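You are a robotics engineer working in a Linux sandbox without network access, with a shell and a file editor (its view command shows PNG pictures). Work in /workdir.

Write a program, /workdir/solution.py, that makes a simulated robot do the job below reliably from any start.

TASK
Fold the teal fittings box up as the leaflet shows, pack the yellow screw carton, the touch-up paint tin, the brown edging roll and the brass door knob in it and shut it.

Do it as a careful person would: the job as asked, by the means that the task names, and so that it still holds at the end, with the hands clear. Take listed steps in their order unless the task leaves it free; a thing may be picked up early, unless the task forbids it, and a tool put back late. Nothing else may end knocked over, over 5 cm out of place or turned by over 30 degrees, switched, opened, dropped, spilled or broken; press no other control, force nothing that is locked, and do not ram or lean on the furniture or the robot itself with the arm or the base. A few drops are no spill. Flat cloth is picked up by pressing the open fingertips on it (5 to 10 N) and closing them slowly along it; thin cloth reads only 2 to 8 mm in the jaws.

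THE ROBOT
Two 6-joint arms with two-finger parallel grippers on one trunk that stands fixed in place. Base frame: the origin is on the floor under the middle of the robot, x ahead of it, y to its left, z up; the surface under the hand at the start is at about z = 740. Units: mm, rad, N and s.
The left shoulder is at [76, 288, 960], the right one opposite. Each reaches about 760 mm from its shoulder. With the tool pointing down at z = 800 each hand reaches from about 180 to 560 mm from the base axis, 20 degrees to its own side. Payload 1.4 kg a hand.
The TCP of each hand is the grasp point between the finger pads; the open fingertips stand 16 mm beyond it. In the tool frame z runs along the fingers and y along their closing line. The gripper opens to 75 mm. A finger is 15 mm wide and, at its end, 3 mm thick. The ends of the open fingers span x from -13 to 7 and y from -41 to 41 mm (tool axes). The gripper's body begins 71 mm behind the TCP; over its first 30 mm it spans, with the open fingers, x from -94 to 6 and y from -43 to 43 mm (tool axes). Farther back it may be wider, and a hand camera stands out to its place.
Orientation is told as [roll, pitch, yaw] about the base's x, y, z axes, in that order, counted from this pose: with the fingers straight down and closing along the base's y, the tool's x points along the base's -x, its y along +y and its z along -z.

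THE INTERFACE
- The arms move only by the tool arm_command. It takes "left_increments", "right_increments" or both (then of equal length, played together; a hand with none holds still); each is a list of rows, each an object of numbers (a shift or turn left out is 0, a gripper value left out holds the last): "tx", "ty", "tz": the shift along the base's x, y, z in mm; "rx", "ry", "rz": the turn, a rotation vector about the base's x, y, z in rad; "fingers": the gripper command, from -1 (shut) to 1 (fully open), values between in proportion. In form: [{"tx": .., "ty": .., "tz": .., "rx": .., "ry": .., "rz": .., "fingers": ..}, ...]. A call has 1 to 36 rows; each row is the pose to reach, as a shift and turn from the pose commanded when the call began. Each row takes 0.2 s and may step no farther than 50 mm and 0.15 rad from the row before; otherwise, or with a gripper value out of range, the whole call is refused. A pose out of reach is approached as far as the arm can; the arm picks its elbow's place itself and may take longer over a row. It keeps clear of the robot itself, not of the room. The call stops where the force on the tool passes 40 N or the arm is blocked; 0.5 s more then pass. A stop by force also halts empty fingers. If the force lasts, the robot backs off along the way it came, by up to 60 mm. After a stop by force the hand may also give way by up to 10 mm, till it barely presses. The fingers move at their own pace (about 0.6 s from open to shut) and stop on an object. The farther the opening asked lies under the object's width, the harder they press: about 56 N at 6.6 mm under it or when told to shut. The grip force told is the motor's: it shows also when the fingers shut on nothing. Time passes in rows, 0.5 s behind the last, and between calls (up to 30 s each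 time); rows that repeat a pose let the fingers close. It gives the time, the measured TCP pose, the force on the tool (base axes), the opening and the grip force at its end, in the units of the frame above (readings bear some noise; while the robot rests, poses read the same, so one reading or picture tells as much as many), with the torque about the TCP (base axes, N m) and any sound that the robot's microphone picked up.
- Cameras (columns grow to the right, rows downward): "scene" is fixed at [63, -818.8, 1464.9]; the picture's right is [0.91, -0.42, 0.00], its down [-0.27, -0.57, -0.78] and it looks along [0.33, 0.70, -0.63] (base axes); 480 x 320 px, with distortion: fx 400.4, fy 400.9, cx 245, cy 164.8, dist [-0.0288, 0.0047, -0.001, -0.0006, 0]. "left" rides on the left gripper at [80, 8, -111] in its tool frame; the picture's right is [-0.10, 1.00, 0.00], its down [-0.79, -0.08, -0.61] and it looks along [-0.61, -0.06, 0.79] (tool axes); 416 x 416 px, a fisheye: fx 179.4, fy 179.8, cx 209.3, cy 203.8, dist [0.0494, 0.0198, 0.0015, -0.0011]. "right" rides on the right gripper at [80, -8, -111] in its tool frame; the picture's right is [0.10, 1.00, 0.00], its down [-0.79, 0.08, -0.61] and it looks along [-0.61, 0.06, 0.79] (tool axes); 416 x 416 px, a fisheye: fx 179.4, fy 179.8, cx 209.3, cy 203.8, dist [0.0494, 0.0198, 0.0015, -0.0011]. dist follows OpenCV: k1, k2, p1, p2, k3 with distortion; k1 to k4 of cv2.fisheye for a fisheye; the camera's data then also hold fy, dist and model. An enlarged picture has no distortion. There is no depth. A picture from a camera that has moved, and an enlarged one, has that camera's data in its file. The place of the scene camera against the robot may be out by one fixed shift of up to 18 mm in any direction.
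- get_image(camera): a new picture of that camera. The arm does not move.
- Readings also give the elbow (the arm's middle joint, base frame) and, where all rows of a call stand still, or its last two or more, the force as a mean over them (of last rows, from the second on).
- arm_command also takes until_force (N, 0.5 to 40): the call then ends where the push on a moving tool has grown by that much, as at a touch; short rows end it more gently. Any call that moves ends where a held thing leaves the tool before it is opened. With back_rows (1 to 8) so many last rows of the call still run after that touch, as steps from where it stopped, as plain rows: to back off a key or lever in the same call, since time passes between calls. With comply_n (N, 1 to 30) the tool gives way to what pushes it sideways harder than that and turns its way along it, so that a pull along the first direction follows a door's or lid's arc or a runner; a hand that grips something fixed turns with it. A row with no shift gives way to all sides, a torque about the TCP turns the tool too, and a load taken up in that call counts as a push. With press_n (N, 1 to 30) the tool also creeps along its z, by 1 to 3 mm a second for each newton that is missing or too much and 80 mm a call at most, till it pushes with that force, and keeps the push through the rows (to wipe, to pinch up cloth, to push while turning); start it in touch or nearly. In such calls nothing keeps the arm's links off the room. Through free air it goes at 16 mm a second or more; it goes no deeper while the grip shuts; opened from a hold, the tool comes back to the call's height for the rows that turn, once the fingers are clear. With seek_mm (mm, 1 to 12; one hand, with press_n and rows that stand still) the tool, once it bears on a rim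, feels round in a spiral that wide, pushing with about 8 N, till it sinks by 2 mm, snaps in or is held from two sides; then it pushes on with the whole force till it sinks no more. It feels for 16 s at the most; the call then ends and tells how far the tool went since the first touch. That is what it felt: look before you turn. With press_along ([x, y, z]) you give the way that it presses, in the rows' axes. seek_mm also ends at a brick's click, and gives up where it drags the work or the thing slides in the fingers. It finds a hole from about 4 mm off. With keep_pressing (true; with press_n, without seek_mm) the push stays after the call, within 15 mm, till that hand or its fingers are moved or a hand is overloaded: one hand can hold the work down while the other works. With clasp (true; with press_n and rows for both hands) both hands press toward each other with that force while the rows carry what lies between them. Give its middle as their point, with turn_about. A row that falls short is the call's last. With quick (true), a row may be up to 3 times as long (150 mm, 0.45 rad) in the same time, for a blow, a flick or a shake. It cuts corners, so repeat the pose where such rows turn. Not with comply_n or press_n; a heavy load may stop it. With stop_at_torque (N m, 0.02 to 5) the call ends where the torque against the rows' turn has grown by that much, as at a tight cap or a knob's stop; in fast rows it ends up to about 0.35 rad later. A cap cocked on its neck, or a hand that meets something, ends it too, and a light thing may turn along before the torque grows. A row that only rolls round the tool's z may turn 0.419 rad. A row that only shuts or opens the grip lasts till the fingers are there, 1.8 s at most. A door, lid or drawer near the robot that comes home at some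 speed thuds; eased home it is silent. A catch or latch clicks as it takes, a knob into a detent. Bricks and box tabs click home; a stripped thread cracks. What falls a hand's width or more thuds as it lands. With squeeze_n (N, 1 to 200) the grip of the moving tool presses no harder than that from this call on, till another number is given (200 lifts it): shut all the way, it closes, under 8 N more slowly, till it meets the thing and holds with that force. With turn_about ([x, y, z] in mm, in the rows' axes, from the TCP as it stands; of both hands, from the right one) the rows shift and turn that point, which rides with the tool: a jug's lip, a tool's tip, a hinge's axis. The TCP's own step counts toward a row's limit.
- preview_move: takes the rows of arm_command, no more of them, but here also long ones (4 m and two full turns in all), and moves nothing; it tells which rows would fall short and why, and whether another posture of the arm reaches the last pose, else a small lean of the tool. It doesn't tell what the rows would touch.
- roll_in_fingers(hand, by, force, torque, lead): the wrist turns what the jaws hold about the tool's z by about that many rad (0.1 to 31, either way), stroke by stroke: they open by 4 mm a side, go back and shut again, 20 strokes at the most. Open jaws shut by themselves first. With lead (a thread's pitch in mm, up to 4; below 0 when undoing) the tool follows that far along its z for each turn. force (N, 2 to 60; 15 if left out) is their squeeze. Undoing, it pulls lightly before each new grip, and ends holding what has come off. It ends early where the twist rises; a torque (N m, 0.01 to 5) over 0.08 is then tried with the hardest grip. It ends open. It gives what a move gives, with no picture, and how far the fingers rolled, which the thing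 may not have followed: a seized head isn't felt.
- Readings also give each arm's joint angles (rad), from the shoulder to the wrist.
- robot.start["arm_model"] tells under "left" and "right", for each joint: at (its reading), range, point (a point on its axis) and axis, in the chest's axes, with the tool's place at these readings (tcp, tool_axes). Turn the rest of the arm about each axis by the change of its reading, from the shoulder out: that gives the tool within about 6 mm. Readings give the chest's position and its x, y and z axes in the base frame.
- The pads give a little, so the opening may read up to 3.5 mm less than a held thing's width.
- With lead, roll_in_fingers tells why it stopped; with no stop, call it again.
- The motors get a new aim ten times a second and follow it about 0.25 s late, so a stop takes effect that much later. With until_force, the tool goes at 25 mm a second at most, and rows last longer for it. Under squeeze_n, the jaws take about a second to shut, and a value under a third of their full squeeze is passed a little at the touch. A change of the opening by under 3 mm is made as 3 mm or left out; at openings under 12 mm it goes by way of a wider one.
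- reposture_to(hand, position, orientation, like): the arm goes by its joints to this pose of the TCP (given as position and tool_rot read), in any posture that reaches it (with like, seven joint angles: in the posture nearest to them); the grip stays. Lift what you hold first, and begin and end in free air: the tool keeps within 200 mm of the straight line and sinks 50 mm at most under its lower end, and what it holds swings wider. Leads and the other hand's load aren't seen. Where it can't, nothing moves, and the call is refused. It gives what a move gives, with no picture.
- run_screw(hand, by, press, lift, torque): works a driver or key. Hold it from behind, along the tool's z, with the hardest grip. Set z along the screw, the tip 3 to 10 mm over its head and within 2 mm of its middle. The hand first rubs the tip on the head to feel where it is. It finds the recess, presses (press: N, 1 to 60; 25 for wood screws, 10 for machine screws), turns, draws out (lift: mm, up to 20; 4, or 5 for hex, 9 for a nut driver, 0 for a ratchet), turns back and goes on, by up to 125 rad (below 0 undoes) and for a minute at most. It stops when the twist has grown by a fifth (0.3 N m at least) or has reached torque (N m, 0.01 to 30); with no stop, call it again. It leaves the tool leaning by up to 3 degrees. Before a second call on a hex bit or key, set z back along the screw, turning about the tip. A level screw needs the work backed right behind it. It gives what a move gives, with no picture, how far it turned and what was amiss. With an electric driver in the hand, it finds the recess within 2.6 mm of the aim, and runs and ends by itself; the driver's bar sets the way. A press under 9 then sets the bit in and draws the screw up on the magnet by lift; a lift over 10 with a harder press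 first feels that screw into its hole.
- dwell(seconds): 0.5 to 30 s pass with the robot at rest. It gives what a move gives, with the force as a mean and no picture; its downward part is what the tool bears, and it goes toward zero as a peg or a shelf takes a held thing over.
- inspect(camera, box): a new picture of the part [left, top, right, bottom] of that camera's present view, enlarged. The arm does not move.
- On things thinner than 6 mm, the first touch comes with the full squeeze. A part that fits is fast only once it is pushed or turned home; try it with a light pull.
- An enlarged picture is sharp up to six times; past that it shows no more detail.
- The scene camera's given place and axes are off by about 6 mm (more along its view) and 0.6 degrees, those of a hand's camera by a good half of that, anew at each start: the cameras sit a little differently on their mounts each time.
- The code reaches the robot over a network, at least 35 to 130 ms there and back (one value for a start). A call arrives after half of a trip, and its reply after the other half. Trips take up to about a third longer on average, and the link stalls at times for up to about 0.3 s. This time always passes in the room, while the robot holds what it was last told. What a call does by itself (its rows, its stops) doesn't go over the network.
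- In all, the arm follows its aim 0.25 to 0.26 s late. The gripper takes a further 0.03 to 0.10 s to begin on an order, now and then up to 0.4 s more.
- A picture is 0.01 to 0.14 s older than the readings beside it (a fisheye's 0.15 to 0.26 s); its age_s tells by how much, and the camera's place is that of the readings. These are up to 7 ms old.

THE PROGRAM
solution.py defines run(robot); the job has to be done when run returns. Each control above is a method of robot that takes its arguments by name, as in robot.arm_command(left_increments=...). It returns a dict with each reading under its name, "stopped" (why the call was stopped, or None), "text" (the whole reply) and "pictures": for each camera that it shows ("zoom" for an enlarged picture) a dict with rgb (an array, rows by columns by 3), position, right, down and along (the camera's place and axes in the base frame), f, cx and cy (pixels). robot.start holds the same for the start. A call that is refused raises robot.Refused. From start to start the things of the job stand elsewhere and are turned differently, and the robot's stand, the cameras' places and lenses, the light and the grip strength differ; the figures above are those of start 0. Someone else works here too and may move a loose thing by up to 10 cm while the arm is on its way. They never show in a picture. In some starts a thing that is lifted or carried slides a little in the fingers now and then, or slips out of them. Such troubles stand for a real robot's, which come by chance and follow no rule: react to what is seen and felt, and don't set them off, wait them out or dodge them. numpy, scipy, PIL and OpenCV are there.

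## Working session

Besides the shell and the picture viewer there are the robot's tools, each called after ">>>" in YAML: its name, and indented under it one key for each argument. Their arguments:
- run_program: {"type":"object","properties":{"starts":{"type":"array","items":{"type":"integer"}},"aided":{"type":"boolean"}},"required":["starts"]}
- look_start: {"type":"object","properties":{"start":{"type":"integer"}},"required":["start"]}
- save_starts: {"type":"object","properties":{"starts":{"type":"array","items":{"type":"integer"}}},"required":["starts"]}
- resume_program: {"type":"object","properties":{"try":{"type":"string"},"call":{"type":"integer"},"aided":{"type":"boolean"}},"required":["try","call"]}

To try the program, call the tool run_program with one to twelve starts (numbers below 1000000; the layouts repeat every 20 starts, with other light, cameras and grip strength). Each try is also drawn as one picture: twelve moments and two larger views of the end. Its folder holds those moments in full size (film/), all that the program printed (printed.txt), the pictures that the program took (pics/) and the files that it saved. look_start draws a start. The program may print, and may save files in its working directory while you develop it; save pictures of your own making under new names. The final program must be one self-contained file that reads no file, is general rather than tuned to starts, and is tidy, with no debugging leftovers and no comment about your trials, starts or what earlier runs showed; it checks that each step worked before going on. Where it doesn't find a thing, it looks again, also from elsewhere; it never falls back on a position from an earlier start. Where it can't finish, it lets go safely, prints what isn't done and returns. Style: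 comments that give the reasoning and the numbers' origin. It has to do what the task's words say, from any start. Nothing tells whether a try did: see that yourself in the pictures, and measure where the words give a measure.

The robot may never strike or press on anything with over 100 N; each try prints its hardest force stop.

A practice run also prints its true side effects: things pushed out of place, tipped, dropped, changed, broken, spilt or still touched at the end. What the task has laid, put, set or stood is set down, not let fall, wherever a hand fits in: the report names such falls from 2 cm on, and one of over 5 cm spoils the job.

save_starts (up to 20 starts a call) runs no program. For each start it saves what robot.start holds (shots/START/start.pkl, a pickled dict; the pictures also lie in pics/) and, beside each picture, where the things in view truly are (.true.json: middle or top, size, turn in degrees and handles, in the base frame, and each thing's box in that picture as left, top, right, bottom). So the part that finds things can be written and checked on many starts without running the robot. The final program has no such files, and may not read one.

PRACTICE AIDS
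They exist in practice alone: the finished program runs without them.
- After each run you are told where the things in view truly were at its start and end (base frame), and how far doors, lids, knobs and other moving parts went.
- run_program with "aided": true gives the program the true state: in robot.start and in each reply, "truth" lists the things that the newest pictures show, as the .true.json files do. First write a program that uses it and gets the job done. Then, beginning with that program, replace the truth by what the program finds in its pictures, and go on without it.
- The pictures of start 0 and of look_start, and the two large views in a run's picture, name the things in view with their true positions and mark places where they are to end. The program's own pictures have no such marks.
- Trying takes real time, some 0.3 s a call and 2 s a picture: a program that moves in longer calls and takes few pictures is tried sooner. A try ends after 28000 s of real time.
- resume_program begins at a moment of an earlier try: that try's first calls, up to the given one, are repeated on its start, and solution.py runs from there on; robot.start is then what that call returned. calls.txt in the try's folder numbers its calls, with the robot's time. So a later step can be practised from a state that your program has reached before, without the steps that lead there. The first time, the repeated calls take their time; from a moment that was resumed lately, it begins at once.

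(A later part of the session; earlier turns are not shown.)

```bash
cd /workdir; sed -n 420,604p src/p8_job.py
```

```text
            if name not in self.room.things and name not in self.packed:
                place = spot(thing, views, allowed & (self.room.distance(points, self.room.things) > 6))
                if place is not None:
                    self.room.things[name] = place

    def slot_place(self, name):
        return np.array([*apply(self.box.pose, [*THINGS[name].slot, 0])[:2], self.box.place[2] + 90])

    def is_inside(self, place):
        return self.locked and (abs(apply(np.linalg.inv(self.box.pose), [*place[:2], TABLE])[:2]) < INSIDE).all()

    def sighting(self, name, view, near):
        """How clearly the thing shows near a place (1 is just enough), and where."""
        thing = THINGS[name]
        mark, floor = (thing.boxed, CARD) if self.is_inside(near) else (thing.near, 0)
        place, contrast = pinpoint(mark, view, near, floor)
        place[2] = near[2] + (place[2] - near[2] + 90) % 180 - 90
        return contrast / mark.least, place

    def locate(self, name, arm, near):
        """Make sure by a picture from this hand that the thing is near a place."""
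        view = self.picture(arm)
        self.eyes.admit([view])
        clearness, place = self.sighting(name, view, near)
        self.room.things.pop(name, None)
        if clearness < 1:
            raise Trouble('it is not where it should be')
        self.room.things[name] = place
        return place

    def find_thing(self, name):
        """Look into the box and over the table, with one hand and then with the other as well."""
        views = []
        for arm in sorted(self.arms.values(), key=lambda arm: -arm.side * THINGS[name].slot[1]):
            self.rest(self.other(arm))
            if self.locked:
                self.travel(arm, self.view_pose(arm, apply(self.box.pose, [0, 0, 20])), 75)
                view = self.picture(arm)
                self.eyes.track([view], 5)
                for clearness, place in sorted((self.sighting(name, view, self.slot_place(other)) for other in THINGS),
                                               key=lambda found: -found[0]):
                    if clearness > 1 and self.is_inside(place) and all(
                            norm((place - self.slot_place(other))[:2]) > 30 for other in self.packed):
                        self.room.things[name] = place
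                        return
            views += self.tour(arm, HIGH_VIEWS)
            self.eyes.admit(views)
            self.spot_things(views)
            if name in self.room.things:
                return
        raise Trouble('it is not to be seen')

    def others(self, name):
        return [other for other in self.room.things if other != name]

    def pick_choices(self, name, packing):
        card = apply(np.linalg.inv(table_pose(*self.room.things[name])), self.box.points())
        return pick_options(THINGS[name], card, packing)

    def packing_grip(self, name):
        return self.choose(self.pick_choices(name, True), self.room.things[name], things=self.others(name))

    def pick(self, name, option):
        arm, (grip, width), expected = self.arms[option.side], option.choice, self.room.things[name]
        self.rest(self.other(arm))
        self.travel(arm, table_pose(*expected) @ raised(grip, 65), option.gap)
        place = self.locate(name, arm, expected)
        if norm((place - expected)[:2]) > 22:
            raise Trouble('it has been moved')
        pose = table_pose(*place) @ grip
        self.move(arm, Way(raised(pose, 32)))
        self.motion.settle(arm)
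        self.move(arm, Way(pose), step=12)
        self.move(arm, Way(pose, 0), hold=6, squeeze=THING_SQUEEZE)
        # A thing that has fallen on its side is narrower, and still fits under the lid.
        if not EMPTY_BELOW < arm.width < width + 4:
            raise Trouble(f'the fingers read {arm.width:.1f} mm, not its width')
        self.carried = arm, name, grip

    def put(self, pose, gap):
        """Set the carried thing down from right over its place, and take the hand away upward."""
        arm = self.carried[0]
        self.motion.settle(arm)
        self.move(arm, Way(pose), step=8, hold=1)
        if arm.width < EMPTY_BELOW:
            raise Trouble('it has slipped out of the fingers')
        self.carried = None
        self.move(arm, [Way(pose, gap), Way(pose), Way(pose), Way(raised(pose, 50)), Way(raised(pose, 70), 75)],
                  step=12, squeeze=200)

    def is_parked(self, name):
        if name not in self.room.things:
            return False
        return abs(self.room.things[name][1]) > 360 and self.packing_grip(name)[1] > COMFORT

    def parking_plan(self, name, option):
        """The score of the best parking spot for this grip, the grip and the spot."""
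        start, others = self.room.things[name], self.others(name)
        spots = ground(np.arange(340, 521, 20), np.arange(400, 521, 20) * option.side, 0).reshape(-1, 3)
        # The thing is set down with the fingers facing away from the arm's foot, as is easiest to take it again.
        facing = np.arctan2(-option.choice.pose[1, 0], -option.choice.pose[0, 0])
        turn = np.degrees(np.arctan2(spots[:, 1] - FOOT * option.side, spots[:, 0] - 60) - facing) - start[2]
        spots[:, 2] = start[2] + (turn + 180) % 360 - 180
        paths = np.linspace(start, spots, 7)
        margins = np.min([self.rate(option, paths.reshape(-1, 3)).reshape(7, -1).min(0),
                          self.rate(option, [start], others).repeat(len(spots)), self.room.inside_edge(spots) - 50,
                          self.room.distance(spots, others) - 65, self.room.bare[cell_of(spots)] - 25], 0)
        scores = np.minimum(margins, 15) - norm(spots[:, :2] - start[:2]) / 25
        return scores.max(), option, spots[scores.argmax()]

    def park(self, name):
        """The box needs the middle of the table, so the thing waits at the side; it is carried as low as it can be."""
        if name not in self.room.things:
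            return self.find_thing(name)
        start, others = self.room.things[name], self.others(name)
        choices = [option for option in self.pick_choices(name, False) if self.rate(option, [start], others)[0] > -20]
        if not choices:
            raise Trouble('it is out of reach')
        _, option, goal = max((self.parking_plan(name, option) for option in choices), key=lambda plan: plan[0])
        arm, grip = self.arms[option.side], option.choice.pose
        self.pick(name, option)
        path, card = np.linspace(self.room.things[name], goal, 12), self.box.points()
        crossed = card[norm(card[:, None, :2] - path[:, :2]).min(1) < 40, 2].max(initial=TABLE) - TABLE
        height = max(crossed + 9, 9 if self.room.distance(path[1:], others).min() > 45 else 42)
        self.move(arm, [Way(pose) for pose in raised(table_pose(*path.T) @ grip, height)], step=20)
        self.put(table_pose(*goal) @ grip, 75)
        self.locate(name, arm, goal)

    def pack(self, name):
        if name not in self.room.things:
            return self.find_thing(name)
        thing, (option, rating) = THINGS[name], self.packing_grip(name)
        place = self.room.things[name]
        # A thing that has fallen into the box is left there if it lies in its place or can't be got at.
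        if not self.is_inside(place) or (norm((place - self.slot_place(name))[:2]) > 10 and rating > -10):
            if rating < -10:
                return self.park(name)
            slots = slot_options(thing, self.box.angles, option.side)
            self.bring(CLOSING_PLACE, [slots])
            arm, slot = self.best(slots)
            self.pick(name, option)
            self.hover(arm, raised(slot, 62), None)
            self.put(self.box.pose @ slot, thing.width + 9)
            self.locate(name, arm, self.slot_place(name))
        del self.room.things[name]
        self.packed.append(name)

    # ------------------------------------------------------------ all of it

    def steps(self):
        """What is to be done, in order: its name, the test that it is done, a step toward it and how many steps it may take."""
        yield 'finding the box', lambda: self.room.charted, lambda: self.spot_things(self.survey()), 3
        for name in THINGS:
            yield f'moving the {name} aside', partial(self.is_parked, name), partial(self.park, name), 5
        # The first side has to be raised where the blank lies; from then on it is a handle.
        for part in sorted(SIDES, key=lambda part: -self.choose(prise_options(part, FLAT))[1]):
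            yield f'folding the {part} up', partial(self.is_folded, part), \
                partial(self.raise_panel, part, SIDES_PLACE, SIDES), 20
        for side in BOTH:
            for part in EARS[side]:
                yield f'folding the {part} in', partial(self.is_folded, part), partial(self.fold_ear, part, side), 5
        yield 'locking the front wall', lambda: self.locked, self.form_front, 8
        for part in LID_FLAPS:
            yield f'folding the {part} in', partial(self.is_folded, part), \
                partial(self.raise_panel, part, LID_PLACE, LID_FLAPS), 20
        yield 'raising the back wall', lambda: self.total(BACK) >= 13, self.raise_back, 4
        for name in THINGS:
            yield f'packing the {name}', lambda name=name: name in self.packed, partial(self.pack, name), 6
        yield 'shutting the lid', lambda: self.total(BACK) >= 173, self.shut, 5


def run(robot):
    job = Job(robot)
    steps = job.steps()
    try:
        for step in steps:
            job.until(*step)
        print('The box is folded, packed and shut.')
    except GiveUp as step:
        print('Not done:', ', '.join([str(step)] + [name for name, *_ in steps]))
    for _ in range(3):
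        try:
            return job.release_all()
        except Trouble as trouble:
            print(f'letting go: {trouble}')
```

```bash
cd /workdir; cat src/p2_arm.py; cat dev/devlog.py
```

```text
# ---------------------------------------------------------------- the arms

# The arm's model (robot.start["arm_model"]) as links and axes, from the foot out.
LINKS = [shift(60, 0, 960), shift(20, 0, 0), shift(0, 0, 264) @ rot(1, -90),
         shift(245, 0, 60) @ rot(1, 90), shift(0, 0, -74), np.eye(4)]
FLANGE = shift(-44, 0, -166.3) @ DOWN @ TIP
AXES = [2, 1, 1, 1, 0, 2]
FOOT = 300
# The joints' ranges; the elbow is also kept from going straight and from folding onto itself.
JOINT_LOW = np.array([-2.58, -1.53, 0.45, -4.67, -1.53, -2.05])
JOINT_HIGH = np.array([2.58, 2.05, 2.88, -1.61, 1.53, 2.05])
REACH = 512                                 # from the shoulder to the wrist, with the elbow near its limit
# Measured on the arm: how far each joint trails its command through friction (rad),
# how stiff it is (N m / rad), and the rough masses (kg) that sag the links.
FRICTION = np.array([3.8, 16, 9.5, 11.5, 9.5, 8]) / 1000
STIFFNESS = np.array([80, 80, 80, 20, 10, 10])
MASSES = np.array([1.24, 0.85, 0.46, 0.35, 0.7])
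NO_PUSH = (0, 0, 0)
EMPTY_JAWS = 0.9                            # shut fingers read less than this; the pads give, so 3 mm of card reads about 2

# A way-point: the pose, the opening (None keeps it, 0 grips) and the force to exert.
Way = namedtuple('Way', 'pose gap push', defaults=(None, NO_PUSH))


def chain(side, joints):
    """Fingertip pose, and a point on and the direction of each joint's axis."""
    pose, points, axes = shift(0, FOOT * side, 0), [], []
    for i, (link, axis) in enumerate(zip(LINKS, AXES)):
        pose = pose @ link @ rot(axis, np.degrees(joints[..., i]))
        points.append(pose[..., :3, 3])
        axes.append(pose[..., :3, axis])
    return pose @ FLANGE, np.stack(points, -2), np.stack(axes, -2)


def solve(side, pose, reach=np.inf):
    """Joint angles for fingertip poses, elbow up.  The wrist stops at the reach; without one the elbow passes its limit."""
    wrist = pose @ np.linalg.inv(FLANGE)
    x, y, z = np.moveaxis(wrist[..., :3, 3] - [60, FOOT * side, 960], -1, 0)
    swing = np.arctan2(y, x)
    local = rot(2, -np.degrees(swing)) @ wrist
    pitch = np.arctan2(local[..., 0, 2], local[..., 2, 2])
    roll = np.arcsin(np.clip(-local[..., 1, 2], -1, 1))
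    spin = np.arctan2(local[..., 1, 0], local[..., 1, 1])
    x, z = np.hypot(x, y) - 20 + 74 * np.sin(pitch), z + 74 * np.cos(pitch)
    x, z = np.array([x, z]) * np.minimum(1, reach / np.hypot(x, z))
    upper, fore, span = 264, np.hypot(245, 60), np.hypot(x, z)
    cosine = (upper ** 2 + span ** 2 - fore ** 2) / (2 * upper * span)
    shoulder = np.arctan2(x, z) - np.arccos(np.clip(cosine, -1, 1))
    elbow = np.arctan2(x - upper * np.sin(shoulder), z - upper * np.cos(shoulder)) - shoulder + np.arctan2(60, 245)
    too_far = np.maximum(span - upper - fore, 0)
    return np.stack([swing, shoulder, elbow - too_far / 100, pitch - shoulder - elbow, roll, spin], -1)


def sag_torques(side, joints):
    """What the arm's own weight puts on each joint (N m)."""
    tip, points, axes = chain(side, joints)
    centres = np.array([points[1:3].mean(0), points[2:4].mean(0), points[3:5].mean(0), points[4],
                        apply(tip, [-44, 0, -116])])
    return np.array([np.cross(centres[max(j - 1, 0):] - points[j], [0, 0, -9.81]) @ axes[j] @ MASSES[max(j - 1, 0):]
                     for j in range(6)]) / 1000


def rows_between(start, end, step, turn):
    slide, twist = difference(start, end)
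    return max(norm(slide) / step, np.degrees(norm(twist)) / turn)


class Arm:
    """One arm.  Its joints truly stand at their reading plus an error that Eyes estimates."""

    def __init__(self, side):
        self.side, self.name = side, SIDE_NAME[side]
        self.errors = np.zeros(21)          # see error_terms
        self.gap = 75.0
        self.push = np.zeros(3)
        self.sense = np.zeros(6)            # which way each joint last turned, -1 to 1
        self.bias = np.zeros(6)             # what settling has added to the commands
        self.in_step = False                # whether the commanded pose is known exactly
        self.joints = self.wanted = self.command = self.width = None

    def read(self, reply):
        rotation = Rotation.from_euler('xyz', reply[self.name + '_tool_rot']).as_matrix()
        self.joints = solve(self.side, make_pose(rotation, reply[self.name + '_position']) @ DOWN @ TIP)
        self.width = reply[self.name + '_gripper_width']

    def restart(self):
        """After a stop both arms go on from about where they stand."""
        self.wanted, self.command = self.joints, chain(self.side, self.joints)[0]
        self.push, self.bias, self.in_step = np.zeros(3), np.zeros(6), False

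    def error_terms(self, joints):
        """Joint errors per unit of: 6 offsets, 6 backlashes, 3 flexes and 6 leftovers at this pose."""
        return np.hstack([np.eye(6), np.diag(self.sense), np.diag(sag_torques(self.side, joints))[:, 2:5], np.eye(6)])

    def true_joints(self, joints):
        return joints + self.error_terms(joints) @ self.errors

    def tip(self):
        return chain(self.side, self.true_joints(self.joints))[0]

    def aim(self):
        return chain(self.side, self.true_joints(self.wanted))[0]

    def lag(self):
        return self.tip()[:3, 3] - self.aim()[:3, 3]

    def steer(self, pose, push):
        """The pose to command so that the fingertips come to this one, or as near as they can, and exert this force."""
        true = solve(self.side, pose, REACH)
        joints = np.clip(true - self.error_terms(true) @ self.errors, JOINT_LOW, JOINT_HIGH)
        self.sense = np.clip(self.sense + (joints - self.wanted) / 0.0015, -1, 1)
        self.wanted = joints
        tip, points, axes = chain(self.side, joints)
        torque = np.cross(axes, tip[:3, 3] - points) @ push / 1000
        command = joints + FRICTION * self.sense + self.bias + torque / STIFFNESS
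        return chain(self.side, np.clip(command, JOINT_LOW, JOINT_HIGH))[0]


class Motion:
    """Turns way-points into the robot's rows."""

    def __init__(self, robot):
        self.robot = robot
        self.arms = {side: Arm(side) for side in (LEFT, RIGHT)}
        self.clicks = 0
        self.note(robot.start)
        for arm in self.arms.values():
            arm.restart()
            arm.gap = arm.width

    def note(self, reply):
        for arm in self.arms.values():
            arm.read(reply)
        self.clicks += reply['text'].count('click')

    def call(self, name, **arguments):
        try:
            reply = getattr(self.robot, name)(**arguments)
        except self.robot.Refused as refusal:
            raise Trouble(f'{name} was refused: {refusal}') from None
        if 'left_position' in reply:
            self.note(reply)
        return reply

    def get_in_step(self, arm):
        """Rows count from the commanded pose, which only reposture_to sets outright."""
        tcp = chain(arm.side, arm.wanted)[0] @ TCP @ DOWN
        self.call('reposture_to', hand=arm.name, position=tcp[:3, 3].tolist(),
                  orientation=Rotation.from_matrix(tcp[:3, :3]).as_euler('xyz').tolist())
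        arm.command, arm.in_step = chain(arm.side, arm.wanted)[0], True

    def move(self, plan, step=25, turn=6, hold=0, squeeze=None):
        """Run the way-points of one or both arms, in rows of at most step mm, turn degrees and 4 N."""
        plan = {arm: [ways] if isinstance(ways, Way) else ways for arm, ways in plan.items()}
        last = {arm: arm.aim() for arm in plan}
        rows = []
        for i in range(max(map(len, plan.values()))):
            goals = {arm: ways[min(i, len(ways) - 1)] for arm, ways in plan.items()}
            count = max(max(1, rows_between(last[arm], way.pose, step, turn), norm(way.push - arm.push) / 4)
                        for arm, way in goals.items())
            for left in range(int(np.ceil(count - 1e-6)), 0, -1):
                row = {}
                for arm, way in goals.items():
                    last[arm] = blend(last[arm], way.pose, 1 / left)
                    arm.push = arm.push + (way.push - arm.push) / left
                    if way.gap is not None:
                        gap = arm.gap or arm.width
                        arm.gap = way.gap and gap + (way.gap - gap) / left
                    row[arm] = arm.steer(last[arm], arm.push), None if way.gap is None else arm.gap
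                rows.append(row)
        self.send(rows + rows[-1:] * hold, squeeze)

    def send(self, rows, squeeze=None, resumes=2):
        gripping = [arm.name for arm in self.arms.values()
                    if arm.gap == 0 and arm.width > EMPTY_JAWS and rows[-1].get(arm, (None, None))[1] is None]
        # Friction and force terms lengthen some rows; split those that near the robot's limits.
        queue, last = [], {arm: arm.command for arm in rows[0]}
        for row in rows:
            count = 1 + int(max(rows_between(last[arm] @ TCP, pose @ TCP, 49, 8.4) for arm, (pose, _) in row.items()))
            queue += [{arm: (blend(last[arm], pose, (k + 1) / count), gap) for arm, (pose, gap) in row.items()}
                      for k in range(count)]
            last = {arm: pose for arm, (pose, _) in row.items()}
        for first in range(0, len(queue), 36):
            arguments = {} if squeeze is None else {'squeeze_n': squeeze}
            for arm in last:
                increments = arguments[arm.name + '_increments'] = []
                for row in queue[first:first + 36]:
                    pose, gap = row[arm]
                    values = np.concatenate(difference(arm.command @ TCP, pose @ TCP)).tolist()
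                    increments.append(dict(zip(('tx', 'ty', 'tz', 'rx', 'ry', 'rz'), values)))
                    if gap is not None:
                        increments[-1]['fingers'] = float(np.clip(gap / 37.5 - 1, -1, 1))
                arm.command = pose
            reply = self.call('arm_command', **arguments)
            # A springy panel that brushes both fingers also counts as held, but it does no harm when that leaves them.
            parted = re.search(r'row (\d+) \((\w+) hand\): the held thing left', reply['stopped'] or '')
            if parted and parted[2] not in gripping and resumes:
                commands = {arm: (arm.command, None) for arm in self.arms.values()}
                for arm in self.arms.values():
                    arm.command, arm.in_step = chain(arm.side, arm.joints)[0], False
                rest = queue[min(first + int(parted[1]), len(queue)) - 1:]
                return self.send([{**commands, **row} for row in rest], squeeze, resumes - 1)
            if reply['stopped'] or 'out of reach' in reply['text']:
                barred = [(arm.side, arm.aim()) for arm in last if f'{arm.name} hand out of reach' in reply['text']]
                for arm in self.arms.values():
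                    arm.restart()
                raise Trouble(reply['stopped'] or 'a pose was out of reach', barred)

    def settle(self, arm, within=2.2):
        """Creep up on the aim by what the readings say is missing."""
        for _ in range(2):
            if norm(arm.lag()) < within:
                return
            missing = arm.wanted - arm.joints
            missing[abs(missing) < 0.001] = 0
            sense = np.where(missing, np.sign(missing), arm.sense)
            command = solve(arm.side, arm.command) + 0.8 * (missing + FRICTION * (sense - arm.sense))
            arm.sense, arm.bias = sense, np.clip(command - arm.wanted - FRICTION * sense, -0.02, 0.02)
            self.send([{arm: (chain(arm.side, command)[0], None)}])



# ======== dev harness (not part of the final program)
import pickle, sys, os, time, glob
np.set_printoptions(precision=1,suppress=True,linewidth=200,legacy='1.25')
CFG=dict(resume=None,override=False,stop=None,verbose=True,troubles=99)
N=[0]; SPENT={}; JL=[]; TRUTH={}; TRACKS=[]; CK={}; JOB=[]; PICS={}; LAST={}
SHORT={p:''.join(w[0] for w in p.split()) for p in CREASES}; SHORT.update({'lid':'lid','flap':'flap'})
def note_truth(r):
    for t in r.get('truth',[]):
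        TRUTH[t['name'].replace('teal fittings box ','').replace('lid wing','wing').replace('lid flap','flap')]=(N[0],t)
def tang(p): return TRUTH[p][1]['now'] if p in TRUTH else np.nan
def tplace():
    if 'teal fittings box' not in TRUTH: return np.full(3,np.nan)
    b=TRUTH['teal fittings box'][1]; return np.array([*b['centre'][:2],(b['yaw']+270)%360-180])
def say(*a):
    if CFG['verbose']: print(N[0],*a)
    with open('full.txt','a') as f: print(N[0],*a,file=f)
def quiet(*a):
    with open('full.txt','a') as f: print(N[0],*a,file=f)
def ints(x): return ','.join('%.0f'%v for v in x)
def caller():
    f=sys._getframe(2); names=[]
    while f:
        if f.f_code.co_name not in('call','send','move','_logged','<listcomp>','until','run','_until','_run','<genexpr>','_track','_picture'): names.append(f.f_code.co_name)
        if f.f_code.co_name=='run': break
        f=f.f_back
    return '<'.join(names[:3])
_call=Motion.call
def _logged(self,name,**kw):
    t0=time.time(); q0={s:a.joints for s,a in self.arms.items()}
    r=_call(self,name,**kw); N[0]+=1; SPENT[name]=SPENT.get(name,np.zeros(2))+[1,time.time()-t0]; LAST['t']=r.get('t',LAST.get('t'))
    for a in self.arms.values():
        if a.name+'_increments' in kw: JL.append((N[0],caller(),a.side,q0[a.side],a.joints,a.wanted,solve(a.side,a.command),a.sense.copy(),a.push.copy(),len(kw[a.name+'_increments'])))
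    pass; note_truth(r); LAST['r']=r
    odd=[l for l in r['text'].split('\n') if l and not l.startswith(('stops so far','t:','left_','right_','chest','left joints','right joints'))]
    if name=='arm_command' and JOB:
        j=JOB[0]; inv=np.linalg.inv(j.box.pose)
        for a in self.arms.values():
            if a.name+'_increments' in kw or r['stopped'] or norm(a.push)>1:
                quiet(caller(),a.name[0],ints(apply(inv,a.aim()[:3,3])),'lag',ints(inv[:3,:3]@a.lag()),'F',ints(inv[:3,:3]@r[a.name+'_contact_force']),'w%.1f'%a.width,
                      ' '.join(f'{SHORT[p]}{tang(p)}' for p in (j.loose.creases if j.loose else ()) if TRUTH.get(p,(0,))[0]==N[0]))
        if odd: say('!!',caller(),[o[:70] for o in odd]); quiet(odd)
    return r
Motion.call=_logged
_vinit=View.__init__
def _view(self,picture,gains,arm=None):
    _vinit(self,picture,gains,arm); self.n=N[0]
    PICS[N[0]]=(dict(picture),gains,arm and (arm.side,arm.joints.copy(),arm.sense.copy()),{k:v[1] for k,v in TRUTH.items()})
View.__init__=_view
_agr=Eyes.agrees
def _agrees(self,views):
    LAST['tally']=sum(v.outline_tally(self.box) for v in views); LAST['box']=self.box; return _agr(self,views) or CFG['override']
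Eyes.agrees=_agrees
_track0=Eyes.track
def _track(self,views,slack,loose=NONE_LOOSE):
    rec=dict(n=N[0],state=self.state.copy(),cov=self.covariance.copy(),views=[v.n for v in views],slack=slack,loose=loose and (loose.creases,np.array(loose.choices)),
             truth={p:tang(p) for p in CREASES},tplace=tplace(),who=caller()); before=self.box.place
    ok=_track0(self,views,slack,loose); rec['after']=self.state.copy(); TRACKS.append(rec)
    tally=LAST['tally']; B=LAST['box']; A=B.angles
    bad=[p for p in CREASES if abs(A[p]-tang(p))>(6 if p not in FRONT+BACK else 12) and TRUTH[p][0]>=views[0].n]
    show=[p for p in CREASES if p in bad or (loose and p in loose.creases)]
    (say if bad or not ok else quiet)('see',rec['who'],'OK' if ok else 'NO',ints(tally),'at',ints(B.place),'by',ints(B.place-before),'err',ints(B.place-tplace()),
        *[f'{SHORT[p]} {A[p]:.0f}/{tang(p)}'+'*'*(p in bad) for p in show])
    if CFG['override']:
        for p in bad: self.expect(p,tang(p),2)
        return True
    return ok
Eyes.track=_track
def dump(j):
    plain=lambda o,skip=():{k:v for k,v in vars(o).items() if k not in skip}
    return pickle.dumps(dict(arms={s:plain(a) for s,a in j.arms.items()},clicks=j.motion.clicks,state=j.eyes.state,cov=j.eyes.covariance,room=plain(j.room,("arms",)),
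        job=plain(j,('motion','arms','eyes','room','scene','loose','carried')),loose=j.loose and tuple(j.loose),scene=PICS[0],truth=TRUTH))
def restore(j,blob):
    d=pickle.loads(blob)
    for s,a in j.arms.items(): vars(a).update(d['arms'][s])
    j.motion.clicks=d['clicks']; j.eyes.state,j.eyes.covariance=d['state'],d['cov']; j.eyes.publish(); vars(j.room).update(d['room']); vars(j).update(d['job'])
    j.loose=Loose(*d['loose']) if d['loose'] else NONE_LOOSE; TRUTH.update(d['truth']); j.room.arms=j.arms; j.room.barred=[]
    if j.locked:
        for p,a in LOCKED.items(): j.eyes.expect(p,a,0.3)
        j.eyes.rigid.update(LOCKED)
    j.eyes.rigid-={p for p in LID_FLAPS if j.box.angles[p]>4}
class Halt(BaseException): pass
_until0=Job.until
def _until(self,what,done,step,tries):
    if LAST.get('skip'):
        if what!=LAST['skip']: return
        LAST['skip']=None
    if CFG['stop'] and CFG['stop'] in what: CK[N[0]]=(what,dump(self)); raise Halt
    def stepped():
        CK[N[0]]=(what,dump(self)); quiet('--',what,LAST.get('t'))
        try: step()
        except Trouble as t:
            say('TROUBLE',what,t); CFG['troubles']-=1
            if CFG['troubles']<=0: raise Halt
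            raise
    _until0(self,what,done,stepped,tries)
Job.until=_until
_jinit=Job.__init__
def _init(self,robot):
    note_truth(robot.start)
    if CFG['resume']:
        run,call=CFG['resume']; what,blob=pickle.load(open(glob.glob(f'/workdir/runs/{run}_*/ck.pkl' if len(run)==3 else f'/workdir/runs/{run}/ck.pkl')[0],'rb'))[call]
        robot.start.setdefault('pictures',{}); robot.start['pictures']={'scene':pickle.loads(blob)['scene'][0]}
        _jinit(self,robot); restore(self,blob); N[0]=call; LAST['skip']=what
    else: _jinit(self,robot)
    JOB.append(self)
Job.__init__=_init
_pin0=pinpoint
def pinpoint(mark,view,near,floor=0):
    p,c=_pin0(mark,view,near,floor)
    if caller().split('<')[0]!='spot': quiet('pinpoint',caller(),ints(p),'off',ints((p-near)[:2]),'%.2f'%c)
    return p,c
_run=run
def run(robot):
    t0=time.time()
    try: _run(robot)
    except Halt: print('halted')
    finally:
        print('calls',N[0],'real',round(time.time()-t0),'sim',LAST['t'],{k[:5]:ints(v) for k,v in SPENT.items()},'truth',' '.join(f'{SHORT[p]}{tang(p)}' for p in CREASES) if TRUTH else '')
        pickle.dump(CK,open('ck.pkl','wb')); pickle.dump(JL,open('jl.pkl','wb')); pickle.dump((TRACKS,PICS),open('tracks.pkl','wb'))
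```

```bash
cd /workdir; cat src/p7_moves.py; cat src/p6_worker.py
```

```text
# ---------------------------------------------------------------- the moves, in the box's frame

# A crease keeps about 0.64 (fold - 12) degrees of a fold that is held for 10 s, so square takes a fold of 146.
OVERFOLD, HOLD_SECONDS, SQUARE = 146, 10, 86
WING_SECONDS = 25                           # a wing under 83 degrees would land on the side; the longer hold adds 3
DONE_FROM = 79                              # the next panels push a crease the rest of the way
FLIPS = (1, -1)


def across_crease(flip, tilt):
    """Fingers down and closing across a crease; flip says which way along it they face."""
    return pointing(90 - 90 * flip, tilt)


def face_grip(part, angles, angle, radius, flip, tilt, along=0):
    """The fingers on both faces of a panel folded by an angle, coming from its free edge, leaning by tilt."""
    return (crease_frame(part, angles) @ rot(0, angle) @ shift(along, radius, 0) @ rot(0, -90)
            @ across_crease(flip, tilt))


# A flat panel can't be gripped.  One finger presses on its neighbour, the other stands on the table
# beyond its edge; squeezing and rolling about the first lifts that edge.
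LYING_BELOW = 3.5


def prise_pose(part, flip, tilt, roll, gap):
    inner_finger = shift(0, PANELS[part].length - 68, CARD / 2 + 4 * sind(tilt))
    return PANELS[part].hinge @ inner_finger @ rot(0, roll) @ shift(0, gap / 2, 0) @ across_crease(flip, tilt)


def prise_options(part, angles):
    card, choices = card_points(angles), []
    for flip, tilt in itertools.product(FLIPS, (0, 4, 8, 15, 22)):
        poses = [prise_pose(part, flip, tilt, roll, 75) for roll in (0, 26)]
        # Leaning more than 8 degrees, the finger is apt to slip off an edge that lies on the table.
        cost = abs(tilt - 5) / (2 if angles[part] < LYING_BELOW else 4)
        choices += options(BOTH, poses + [raised(poses[0], 50)], 75, card, cost, (flip, tilt))
    return choices


# Lower than 50 degrees the hand would lie on the table, so a low panel is taken at that slope, by a
# finger slid under its edge as deep as the table allows, and is then folded only far enough for a deep grip.
LOWEST_GRIP, PRISE_BELOW, SHALLOW_BELOW, GRIP_GAP = 50, 13, 35, 26


def fold_plan(part, angle, flip, tilt, along):
    """The grip's radius, the poses of the way in, and the angles to grip at, fold to and let go at."""
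    length, slope = PANELS[part].length, max(angle, LOWEST_GRIP)
    # A finger that scrapes the table jams, so part of the room under the edge is left free.
    depth = min(22, (0.7 * length * sind(angle) - 2) / sind(slope) - 5 * sind(tilt))
    shallow = angle < SHALLOW_BELOW
    edge = shift(along, length * cosd(angle), length * sind(angle))
    entry = edge @ rot(0, slope) @ shift(0, -depth, shallow * (GRIP_GAP / 2 - 3)) @ rot(0, -90) @ across_crease(flip, tilt)
    if shallow:
        offsets = [(0, 14, 30), (0, 14, 0), (0, 0, 0)]
    else:
        offsets = np.outer([depth + 25, depth + 8, 0], [0, cosd(slope), sind(slope)])
    way_in = PANELS[part].hinge @ shift(*np.transpose(offsets)) @ entry
    return length - depth, way_in, (slope, 95, 55) if shallow else (slope, OVERFOLD, 88)


def fold_options(part, angles):
    card, choices = card_points(angles, moved_by([part])), []
    for flip, tilt, along in itertools.product(FLIPS, (0, 15, 25, 32, 38, 44), (0, -16, 16)):
        radius, way_in, (start, top, _) = fold_plan(part, angles[part], flip, tilt, along)
        poses = [way_in[0], *face_grip(part, FLAT, sweep(start, top, 25), radius, flip, tilt, along)]
        # A shallow grip holds less card the more it leans.
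        cost = tilt / 6 + max(tilt - 38, 0) if angles[part] < SHALLOW_BELOW else tilt / 25
        choices += options(BOTH, poses, GRIP_GAP, card, cost + abs(along) / 8, (flip, tilt, along))
    return choices


def panel_options(part, angles):
    return (prise_options if angles[part] < PRISE_BELOW else fold_options)(part, angles)


def handle(part, angles, flip, tilt):
    """A raised side is the box's handle.  It stays as the grip leaves it, and has to lean out for the wing to pass."""
    angle = 87 if angles[part] > 70 else max(angles[part], LOWEST_GRIP)
    off_the_lid = -40 * PANELS[part].hinge[0, 0] * (angles['back wall'] > 60)
    return face_grip(part, FLAT, angle, 25.5, flip, tilt, off_the_lid)


def handle_options(parts, angles, sides=BOTH):
    choices = []
    for part, flip, tilt in itertools.product(parts, FLIPS, (-15, 0, 15, 30)):
        grip = handle(part, angles, flip, tilt)
        choices += options(sides, [grip, backed(grip, 45)], 40, card_points(angles, moved_by([part])),
                           abs(tilt - 10) / 8, (part, grip))
    return choices


def ear_grip(part, angles, angle, flip, tilt):
    """An ear is gripped from above, 38 mm out, so that the hand turns about an upright axis."""
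    return face_grip(part, angles, angle, 38, flip, tilt)


def ear_options(part, angles, side):
    card, choices = card_points(angles, [part]), []
    upward = np.sign(crease_frame(part, angles)[2, 0])
    # Where the wrist can't turn all the way, the grip starts ahead by a lead and pulls the ear into line.
    for flip, lean, lead in itertools.product(FLIPS, (-20, -10, 0, 10, 20), (0, 15, 30)):
        tilt, start = lean - 90 * flip * upward, max(angles[part], lead)
        poses = ear_grip(part, angles, np.linspace(start, OVERFOLD, 4), flip, tilt)
        choices += options([side], [backed(poses[0], 45), *poses], 30, card, (abs(lean) + lead) / 10, (flip, tilt, start))
    return choices


# The front wall, its top and the inner wall curl up together.  The tray is tipped to lift their free edge for a grip.
TIPPED = shift(76.5, 0, 1) @ rot(1, 9) @ shift(-76.5, 0, 0)


# Their angles when gripped, when held in the fold and when let go.
CURL_START, CURL_TOP, CURL_END = np.array([(17, 11, 23), (60, 11, 25), (31, 2, 10)])
CURL_GAP = 40


def front_angles(numbers):
    return dict(zip(FRONT, np.transpose(numbers)))


def curl_grip(numbers, flip, tilt):
    angles = front_angles(numbers)
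    return face_grip('inner wall', angles, angles['inner wall'], 26, flip, tilt, along=-20)


def curl_entry(angles, flip, tilt):
    """From afar, with the fingers on either side of the lifted edge, and with the lower finger touching it."""
    edge = apply(TIPPED @ panel_frame('inner wall', angles), [-178.7, -20, CARD / 2])
    pose = make_pose(curl_grip(CURL_START, flip, tilt)[:3, :3], edge)
    slope = CURL_START.sum()
    inward, upward = np.array([cosd(slope), 0, -sind(slope)]), np.array([sind(slope), 0, cosd(slope)])
    return [shift(*depth * inward + rise * upward) @ pose for depth, rise in ((-25, 4), (22, 4), (22, CURL_GAP / 2 - 2))]


def curl_options(angles):
    card, choices = card_points(angles, FRONT), []
    for flip, tilt in itertools.product(FLIPS, (0, 10, 20, 30)):
        poses = [*curl_entry(angles, flip, tilt), *curl_grip([CURL_START, CURL_TOP], flip, tilt),
                 backed(curl_grip(CURL_END, flip, tilt), 30)]
        choices += options([RIGHT], poses, CURL_GAP, card, tilt / 5, (flip, tilt))
    return choices


# How the three creases share a growing turn when the inner wall is pushed from outside.
ROLL = np.array([(60, 12, 21), (86, 19, 30), (90, 26, 43), (90, 30, 55)])
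ROLLING_V, ROLLING_TILT = -66, 20
OVERLAP = 14                                # the finger does not slide on card, so it keeps the leverage that it starts with
PINCH_HEIGHT = 24
BASE_PRESS = shift(35, 25, CARD) @ pointing(-30, 8, -24)
WALL_PRESS = shift(-71, 68, 54) @ pointing(-10, -2, -14)     # the tips' long side lies across the wall


def rolling_way(numbers):
    """One finger pushes the inner wall up and over, first by its edge, then by its face; the other comes to lie outside."""
    wall, total = panel_frame('inner wall', front_angles(numbers)), sum(numbers)
    edge, to_crease, inward = apply(wall, [-178.7, ROLLING_V, CARD / 2]), wall[:3, 0], wall[:3, 2]
    hand = pointing(90, ROLLING_TILT, -np.interp(total, [60, 170], [20, 0]))
    along_fingers, toward_lid = hand[:3, 2], -hand[:3, 1]
    finger = edge + (OVERLAP * along_fingers - 4 * toward_lid if total < 80 else OVERLAP * to_crease - 3.5 * inward)
    gap = min(np.interp(total, [150, 175], [0, 50]), max(finger[0] + 76.5 + 13, 0))
    return shift(*finger - toward_lid * gap / 2) @ hand, gap, inward * np.interp(total, [16, 130, 170], [0.8, 2.5, 5])


def rolling_ways(angles):
    if angles['wall top'] + angles['inner wall'] > 85:
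        return [hooking_way(angle) for angle in sweep(angles['front wall'], 90, 8)]
    start = np.minimum([angles[part] for part in FRONT], ROLL[-2])
    stations = np.vstack([start, np.maximum(ROLL, start)])
    return [rolling_way(numbers) for a, b in zip(stations, stations[1:])
            for numbers in np.linspace(a, b, int((b - a).sum() / 8) + 1, endpoint=False)] + [rolling_way(ROLL[-1])]


def hooking_way(angle):
    """Once the inner wall is bent right over, the outer finger swings the front wall up by its top corner."""
    hand = pointing(90, ROLLING_TILT, -np.interp(angle, [65, 90], [30, 8]))
    corner = apply(panel_frame('front wall', {'front wall': angle}), [-124.6, ROLLING_V, 0])
    return shift(*corner + 10 * hand[:3, 2] - 20 * hand[:3, 1]) @ hand, 40, 3.5 * np.array([sind(angle), 0, cosd(angle)])


def straddle(height, gap):
    """The fingers on either side of both walls; the outer one stays off the front wall till they close."""
    outer = np.interp(gap, [24, 37, 47], [-1.5, -8, -12])
    return shift(-76.5 + outer + gap / 2, ROLLING_V, height) @ pointing(90, ROLLING_TILT)


def straddling_gap(height):
    """Any wider, the inner wall would swing back up; any narrower, the fingers would stick on the walls."""
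    return np.interp(height, [24, 44], [37, 47])


def back_angles(total):
    return {'back wall': np.minimum(total, 90), 'lid': np.maximum(total - 90, 0)}


BACK_LIFT = 75


def back_grip(angles, total, flip, tilt):
    """The left wing is the handle for the lid and the back wall."""
    return face_grip('left wing', {**angles, **back_angles(total)}, angles['left wing'], 20, flip, tilt)


def back_options(angles):
    card, choices = card_points(angles, moved_by(BACK)), []
    for flip, tilt in itertools.product(FLIPS, (-30, -20, -10, 0, 10, 20, 30)):
        poses = back_grip(angles, np.linspace(0, BACK_LIFT, 4), flip, tilt)
        choices += options([LEFT], [backed(poses[0], 45), *poses], 30, card, abs(tilt) / 10, (flip, tilt))
    return choices


GRIP_HEIGHT = 9                             # of the fingertips over a thing's underside
PACKING_TILT = 20
Grip = namedtuple('Grip', 'pose width')


def pick_options(thing, card, packing):
    """In the thing's own frame.  For packing there is one lean, and the carton is taken across its width."""
    walls = card[card[:, 2] > GRIP_HEIGHT]
    if len(thing.near.half) == 1:
        ways = [(heading, thing.width) for heading in range(0, 360, 20)]
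    else:
        ways = [(heading, 2 * thing.near.half[heading % 180 == 0]) for heading in range(0, 360, 180 if packing else 90)]
    choices = []
    for (heading, width), tilt in itertools.product(ways, [PACKING_TILT] if packing else (20, 10, 30, 0, 38, -12, -24)):
        pose = shift(0, 0, GRIP_HEIGHT) @ pointing(heading, tilt)
        gap = min(width + 24, 75)
        cramped = 8 - norm(apply(pose, hand_centres(gap)[:FINGER_BALLS])[:, None] - walls).min(initial=8)
        choices += options(BOTH, [pose, raised(pose, 65)], gap, card,
                           abs(tilt - 15) / 5 + (width - thing.width) / 2 + 5 * cramped, Grip(pose, width))
    return choices


def slot_options(thing, angles, side):
    """The left pair is gripped along the box and the right pair across it: there the fingers have room."""
    card, choices = card_points(angles), []
    for heading in (-90, 90) if thing.slot[1] > 0 else (0, 180):
        grip = shift(*thing.slot, CARD + 0.5 + GRIP_HEIGHT) @ pointing(heading, PACKING_TILT)
        choices += options([side], [grip, raised(grip, 62)], thing.width + 9, card, 0, grip)
    return choices


PUSH_V, FLAP_V = 40, -50
BENT_FROM = 28                              # a lid with more set than this gives way sooner than the back wall
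TUCKED_FROM = 168                           # the turn of the lid at which the flap's edge is below the wall's top


def lid_push(total, start):
    """Shut fingers push the lid up by its far edge and then down by its face; the back wall takes most of the turn first.

    A lid that has been bent before is pushed next to its crease, till the wall stands."""
    turned = total - sum(map(start.get, BACK))
    wall = min(88 + 2 * np.clip((total - 140) / 15, 0, 1), start['back wall'] + 0.85 * turned)
    lid = panel_frame('lid', {'back wall': wall, 'lid': total - wall})
    if start['lid'] > BENT_FROM:
        hand = pointing(-90, 15, -np.clip(130 - total, 8, 45))
        wall_stands = min(total - turned + (88 - start['back wall']) / 0.85, 144)
        place = np.interp(total, [wall_stands, 150], [145, 215])
    else:
        hand = pointing(-90, np.interp(total, [15, 95], [38, 15]), -np.interp(total, [15, 95, 170], [35, 5, 8]))
        if total <= 90:
            return shift(*apply(lid, [269, PUSH_V, 0]) + 20 * hand[:3, 2] + 4.5 * hand[:3, 1]) @ hand
        place = np.interp(total, [90, 150], [248, 215])
    return shift(*apply(lid, [place, PUSH_V, 0]) + 3 * sind(total) * hand[:3, 1]) @ hand


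def flap_push(u, z):
    return shift(u, FLAP_V, z) @ pointing(90, 0, -35)


# Bending the lid takes more force than the table's friction holds.
BACKSTOP = shift(0, 40, 0) @ flap_push(-81, 35)


def one_option(side, poses, gap=0):
    return [Option(side, np.array(poses), gap, AMPLE, 0, None)]


# Where the box (x, y, yaw) leaves the arms most room on a clear table, for each part of the work.
SIDES_PLACE, FRONT_PLACE, LID_PLACE, CLOSING_PLACE = (380, 0, 0), (430, 30, 38), (290, -120, 45), (385, -10, 45)
EARS_PLACE = {LEFT: (415, 0, 13), RIGHT: (415, 0, -13)}
PLACE_STEPS = np.array(list(itertools.product(np.arange(-30, 91, 15), np.arange(-90, 121, 30), np.arange(-30, 31, 7.5))))


def locking_needs():
    rolling = [rolling_way(numbers)[0] for numbers in (CURL_END, *ROLL[1::2])] + [straddle(PINCH_HEIGHT, 10)]
    return [one_option(RIGHT, rolling, 30), one_option(LEFT, [BASE_PRESS, WALL_PRESS, raised(WALL_PRESS, 40)])]


def shutting_needs(angles):
    start = angles['back wall'] + angles['lid']
    return [one_option(LEFT, [lid_push(total, angles) for total in np.linspace(start, 180, 6)]),
            one_option(RIGHT, [BACKSTOP, flap_push(-95, 76), flap_push(-60, 62)])]


# ---------------------------------------------------------------- choosing a way

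# One way to make a move: the hand, its key poses in the frame of the box or a thing, its opening, its
# clearance from the card, a handicap in mm of clearance, and what the move needs to know to go this way.
Option = namedtuple('Option', 'side poses gap free cost choice')
BOTH = (LEFT, RIGHT)
ON_TABLE = table_pose(0, 0, 0)


def options(sides, poses, gap, card, cost, choice):
    """The same poses for each of these hands; the fingers may touch the card, the rest of the hand not."""
    poses = np.array(poses)
    free = gap_between(apply(poses, hand_centres(gap)[FINGER_BALLS:]), HAND[FINGER_BALLS:, 3], card, 0).min()
    return [Option(side, poses, gap, min(AMPLE, 2 * free + 8), cost, choice) for side in sides]


def card_points(angles, without=()):
    """The card in the box's own frame."""
    return Shape((0, 0, 0), angles).points(without) - [0, 0, TABLE]


def mirrored(side, x, y, z, heading, tilt, roll):
    """A pose given for the left hand, for either hand."""
    return shift(x, y * side, z) @ pointing(heading * side, tilt, roll * side)


def backed(pose, distance):
    return pose @ shift(0, 0, -distance)


def raised(pose, height):
    return shift(0, 0, height) @ pose


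# ---------------------------------------------------------------- getting about and looking

# Out of the other arm's way, with the camera turned to the box.
REST = (310, 430, 860, 15, 0, -42)
# First the table from high up, then the blank from low down, in poses as varied as those of the work.
HIGH_VIEWS = [(340, 230, 930, -20, 0, 0), (440, 150, 900, -70, 0, 0), (490, 260, 900, 0, 30, 0),
              (420, 260, 900, 85, 0, 0), (400, 420, 900, 10, 0, 0)]
LOW_VIEWS = [(420, 110, 820, 0, 20, -40), (490, 60, 830, -25, 35, 0), (430, 60, 820, 0, 25, 35),
             (380, 40, 820, -30, 0, 0), (420, 80, 820, 55, -15, 0), (340, 120, 820, -110, 0, 0)]
WIDE_REACHES = (50, 30, 18, 10, 5, 3)       # for the pictures of an arm whose errors aren't known yet


class Worker:
    """Moves about and looks, whatever the job."""

    def __init__(self, robot):
        self.motion = Motion(robot)
        self.arms = self.motion.arms
        self.eyes = Eyes(self.arms)
        self.room = Room(self.arms)
        self.gains = {camera: white_balance(picture) for camera, picture in robot.start['pictures'].items()}
        self.scene = View(robot.start['pictures']['scene'], self.gains['scene'])
        self.loose = NONE_LOOSE             # the creases that were worked on since the last look

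    @property
    def box(self):
        return self.eyes.box

    def other(self, arm):
        return self.arms[-arm.side]

    def way(self, pose, gap=None, push=NO_PUSH):
        """A way-point given in the box's frame."""
        return Way(self.box.pose @ pose, gap, self.box.pose[:3, :3] @ push)

    def ways(self, poses):
        return [self.way(pose) for pose in poses]

    def move(self, arm, ways, **pace):
        self.motion.move({arm: ways}, **pace)

    def rate(self, option, places, things=()):
        """The option's tightest margin, less its handicap, with its frame at each of these places."""
        poses = table_pose(*np.transpose(places))[:, None] @ option.poses
        return np.minimum(self.room.clearance(option.side, poses, option.gap, things).min(1), option.free) - option.cost

    def choose(self, choices, place=None, beside=None, things=None):
        """The best option here, and its rating; beside is the pose or poses that the other hand has meanwhile."""
        place = self.box.place if place is None else place
        ratings = []
        for option in choices:
            rating = self.rate(option, [place], self.room.things if things is None else things)[0]
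            if beside is not None:
                centres, radii, _ = balls(-option.side, np.reshape(beside, (-1, 4, 4)), 10)
                apart = gap_between(*balls(option.side, table_pose(*place) @ option.poses, option.gap)[:2],
                                    centres.reshape(-1, 3), np.tile(radii, len(centres)))
                rating = min(rating, apart.min() - option.cost)
            ratings.append(rating)
        return choices[np.argmax(ratings)], max(ratings)

    def card(self):
        """Points on the card, wherever its loose creases may be."""
        fixed, _, shapes = self.eyes.guesses(self.loose, 12)
        return np.vstack([self.box.points()[::2]] + [shape.points(fixed)[::5] for shape in shapes])

    def route(self, arm, goal):
        """Up, across by the joints and down again, as low as the box, the room and the other arm allow."""
        start, other = arm.aim(), self.other(arm)
        others = balls(other.side, other.aim(), other.width)[:2]
        card, home = self.card(), np.array([330, 330 * arm.side])
        best = -np.inf, None
        for back, height in itertools.product((0, 50, 120), (815, 850, 890, 940, 1000)):
            ends = [make_pose(pose[:3, :3], [*(pose[:2, 3] + back * unit(home - pose[:2, 3])), max(pose[2, 3], height)])
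                    for pose in (start, goal)]
            first, last = solve(arm.side, np.array(ends))
            across = chain(arm.side, np.linspace(first, last, int(abs(last - first).max() / 0.15) + 2))[0]
            poses = np.array([blend(start, ends[0], 0.6), *across, blend(goal, ends[1], 0.6)])
            centres, radii, _ = balls(arm.side, poses, max(arm.gap, 40))
            # Near its two ends a path may be as close to the card as they are.
            leeway = np.maximum(0, 45 - np.minimum(*[norm(poses[:, :3, 3] - end[:3, 3]) for end in (start, goal)]))
            score = min(AMPLE, self.room.clearance(arm.side, poses, arm.gap, self.room.things).min(),
                        gap_between(centres, radii, *others).min() - 15,
                        (gap_between(centres, radii, card, 0) + leeway).min()) - height / 60 - back / 30
            if score > best[0]:
                best = score, across
        across = best[1]
        rows = np.cumsum([0] + [rows_between(*pair, 41, 7.3) for pair in zip(across, across[1:])])
        stations = np.interp(sweep(0, rows[-1], 1), rows, np.arange(len(rows)))
        return [blend(across[int(at)], across[int(np.ceil(at))], at % 1) for at in stations] + [goal]

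    def travel(self, arm, goal, gap=None):
        arm.bias = np.zeros(6)
        up, *onward = self.route(arm, goal)
        self.move(arm, [Way(up)] + [Way(pose, gap) for pose in onward], step=43, turn=7.7, hold=1,
                  squeeze=None if gap is None else 200)
        if not arm.in_step:
            self.motion.get_in_step(arm)

    def rest(self, arm):
        pose = mirrored(arm.side, *REST)
        if norm(arm.aim()[:3, 3] - pose[:3, 3]) > 20:
            self.travel(arm, pose, 75)

    def picture(self, arm):
        return View(self.motion.call('get_image', camera=arm.name)['pictures'][arm.name], self.gains[arm.name], arm)

    def scene_picture(self):
        """The scene camera's view of the box, enlarged."""
        self.scene.correct(self.eyes.state)
        pixels = self.scene.project(self.box.points())
        low, high = np.clip([pixels.min(0) - 25, pixels.max(0) + 25], 0, self.scene.rgb.shape[1::-1]).astype(int)
        reply = self.motion.call('inspect', camera='scene', box=[*low.tolist(), *high.tolist()])
        return View(reply['pictures']['zoom'], self.gains['scene'])

    def tour(self, arm, poses):
        """Pictures from those of these poses that are clear of the room."""
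        for numbers in poses:
            pose = mirrored(arm.side, *numbers)
            if self.room.clearance(arm.side, pose, 75) > 0:
                self.travel(arm, pose, 75)
                yield self.picture(arm)
        self.rest(arm)

    def survey(self):
        """Find the blank, learn the errors of the arms and cameras from it, and map the table."""
        for arm in self.arms.values():
            self.motion.get_in_step(arm)
        self.rest(self.arms[RIGHT])
        high = [view for arm in self.arms.values() for view in self.tour(arm, HIGH_VIEWS)]
        self.eyes.aim(high)
        self.eyes.expect_place(self.eyes.search(high, np.arange(-180, 180, 6)), 35)
        for view in high:
            self.eyes.admit([view])
            self.eyes.fit([view], WIDE_REACHES)
        self.eyes.admit(high)
        self.room.chart(high, self.box)
        for arm in self.arms.values():
            views = [view for view in high if view.side == arm.side]
            for view in self.tour(arm, LOW_VIEWS):
                views.append(view)
                self.eyes.admit([view])
                self.eyes.fit([view])
            self.eyes.fit_mount(views)
        scene = [self.scene_picture()]
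        self.eyes.admit(scene + high)
        self.eyes.fit(scene, WIDE_REACHES)
        self.look()
        self.room.charted = True
        return high

    def look(self, slack=8):
        """See where the box and its loose creases are, from where the hands stand."""
        views = [self.picture(arm) for arm in self.arms.values()] + [self.scene_picture()]
        if not self.eyes.track(views, slack, self.loose):
            raise Trouble('the box does not look as expected')
        self.loose = NONE_LOOSE

    def glance(self, arm):
        """A picture from where the hand is corrects the moves that follow; in doubt the other cameras are asked too."""
        views = [self.picture(arm)]
        if not (self.eyes.track(views, 3) or self.eyes.track(views + [self.picture(self.other(arm)), self.scene_picture()], 3)):
            raise Trouble('the box has moved')

    def hover(self, arm, pose, gap):
        self.travel(arm, self.box.pose @ pose, gap)
        self.glance(arm)

    def view_pose(self, arm, target):
        """A clear pose with the camera 25 cm from a point, looking at it aslant."""
        heading = np.degrees(np.arctan2(target[1] - FOOT * arm.side, target[0] - 60))
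        card, choices = self.card() - [0, 0, TABLE], []
        for turn, tilt, distance in itertools.product((0, -30, 30), (25, 40, 10), (130, 180, 230)):
            pose = shift(*target - [0, 0, TABLE]) @ pointing(heading + turn, tilt) @ shift(-80, 0, -distance)
            choices += options([arm.side], [pose, backed(pose, -70)], 75, card, len(choices) / 4, pose)
        return ON_TABLE @ self.choose(choices, (0, 0, 0), self.other(arm).aim())[0].choice

    def find_box(self):
        """Look from both sides, and search the whole table if the box is not about where it was."""
        views = [self.scene_picture()]
        for arm in self.arms.values():
            views.append(self.picture(arm))
            self.travel(arm, self.view_pose(arm, apply(self.box.pose, [50, 0, 20])), 75)
            views.append(self.picture(arm))
            self.rest(arm)
        for _ in range(4):
            if self.eyes.track(views, 10, self.loose):
                self.loose = NONE_LOOSE
                return
            self.eyes.expect_place(self.eyes.search(views, np.arange(-60, 61, 5), self.loose), 10)
        raise Trouble('the box is not to be found')
```

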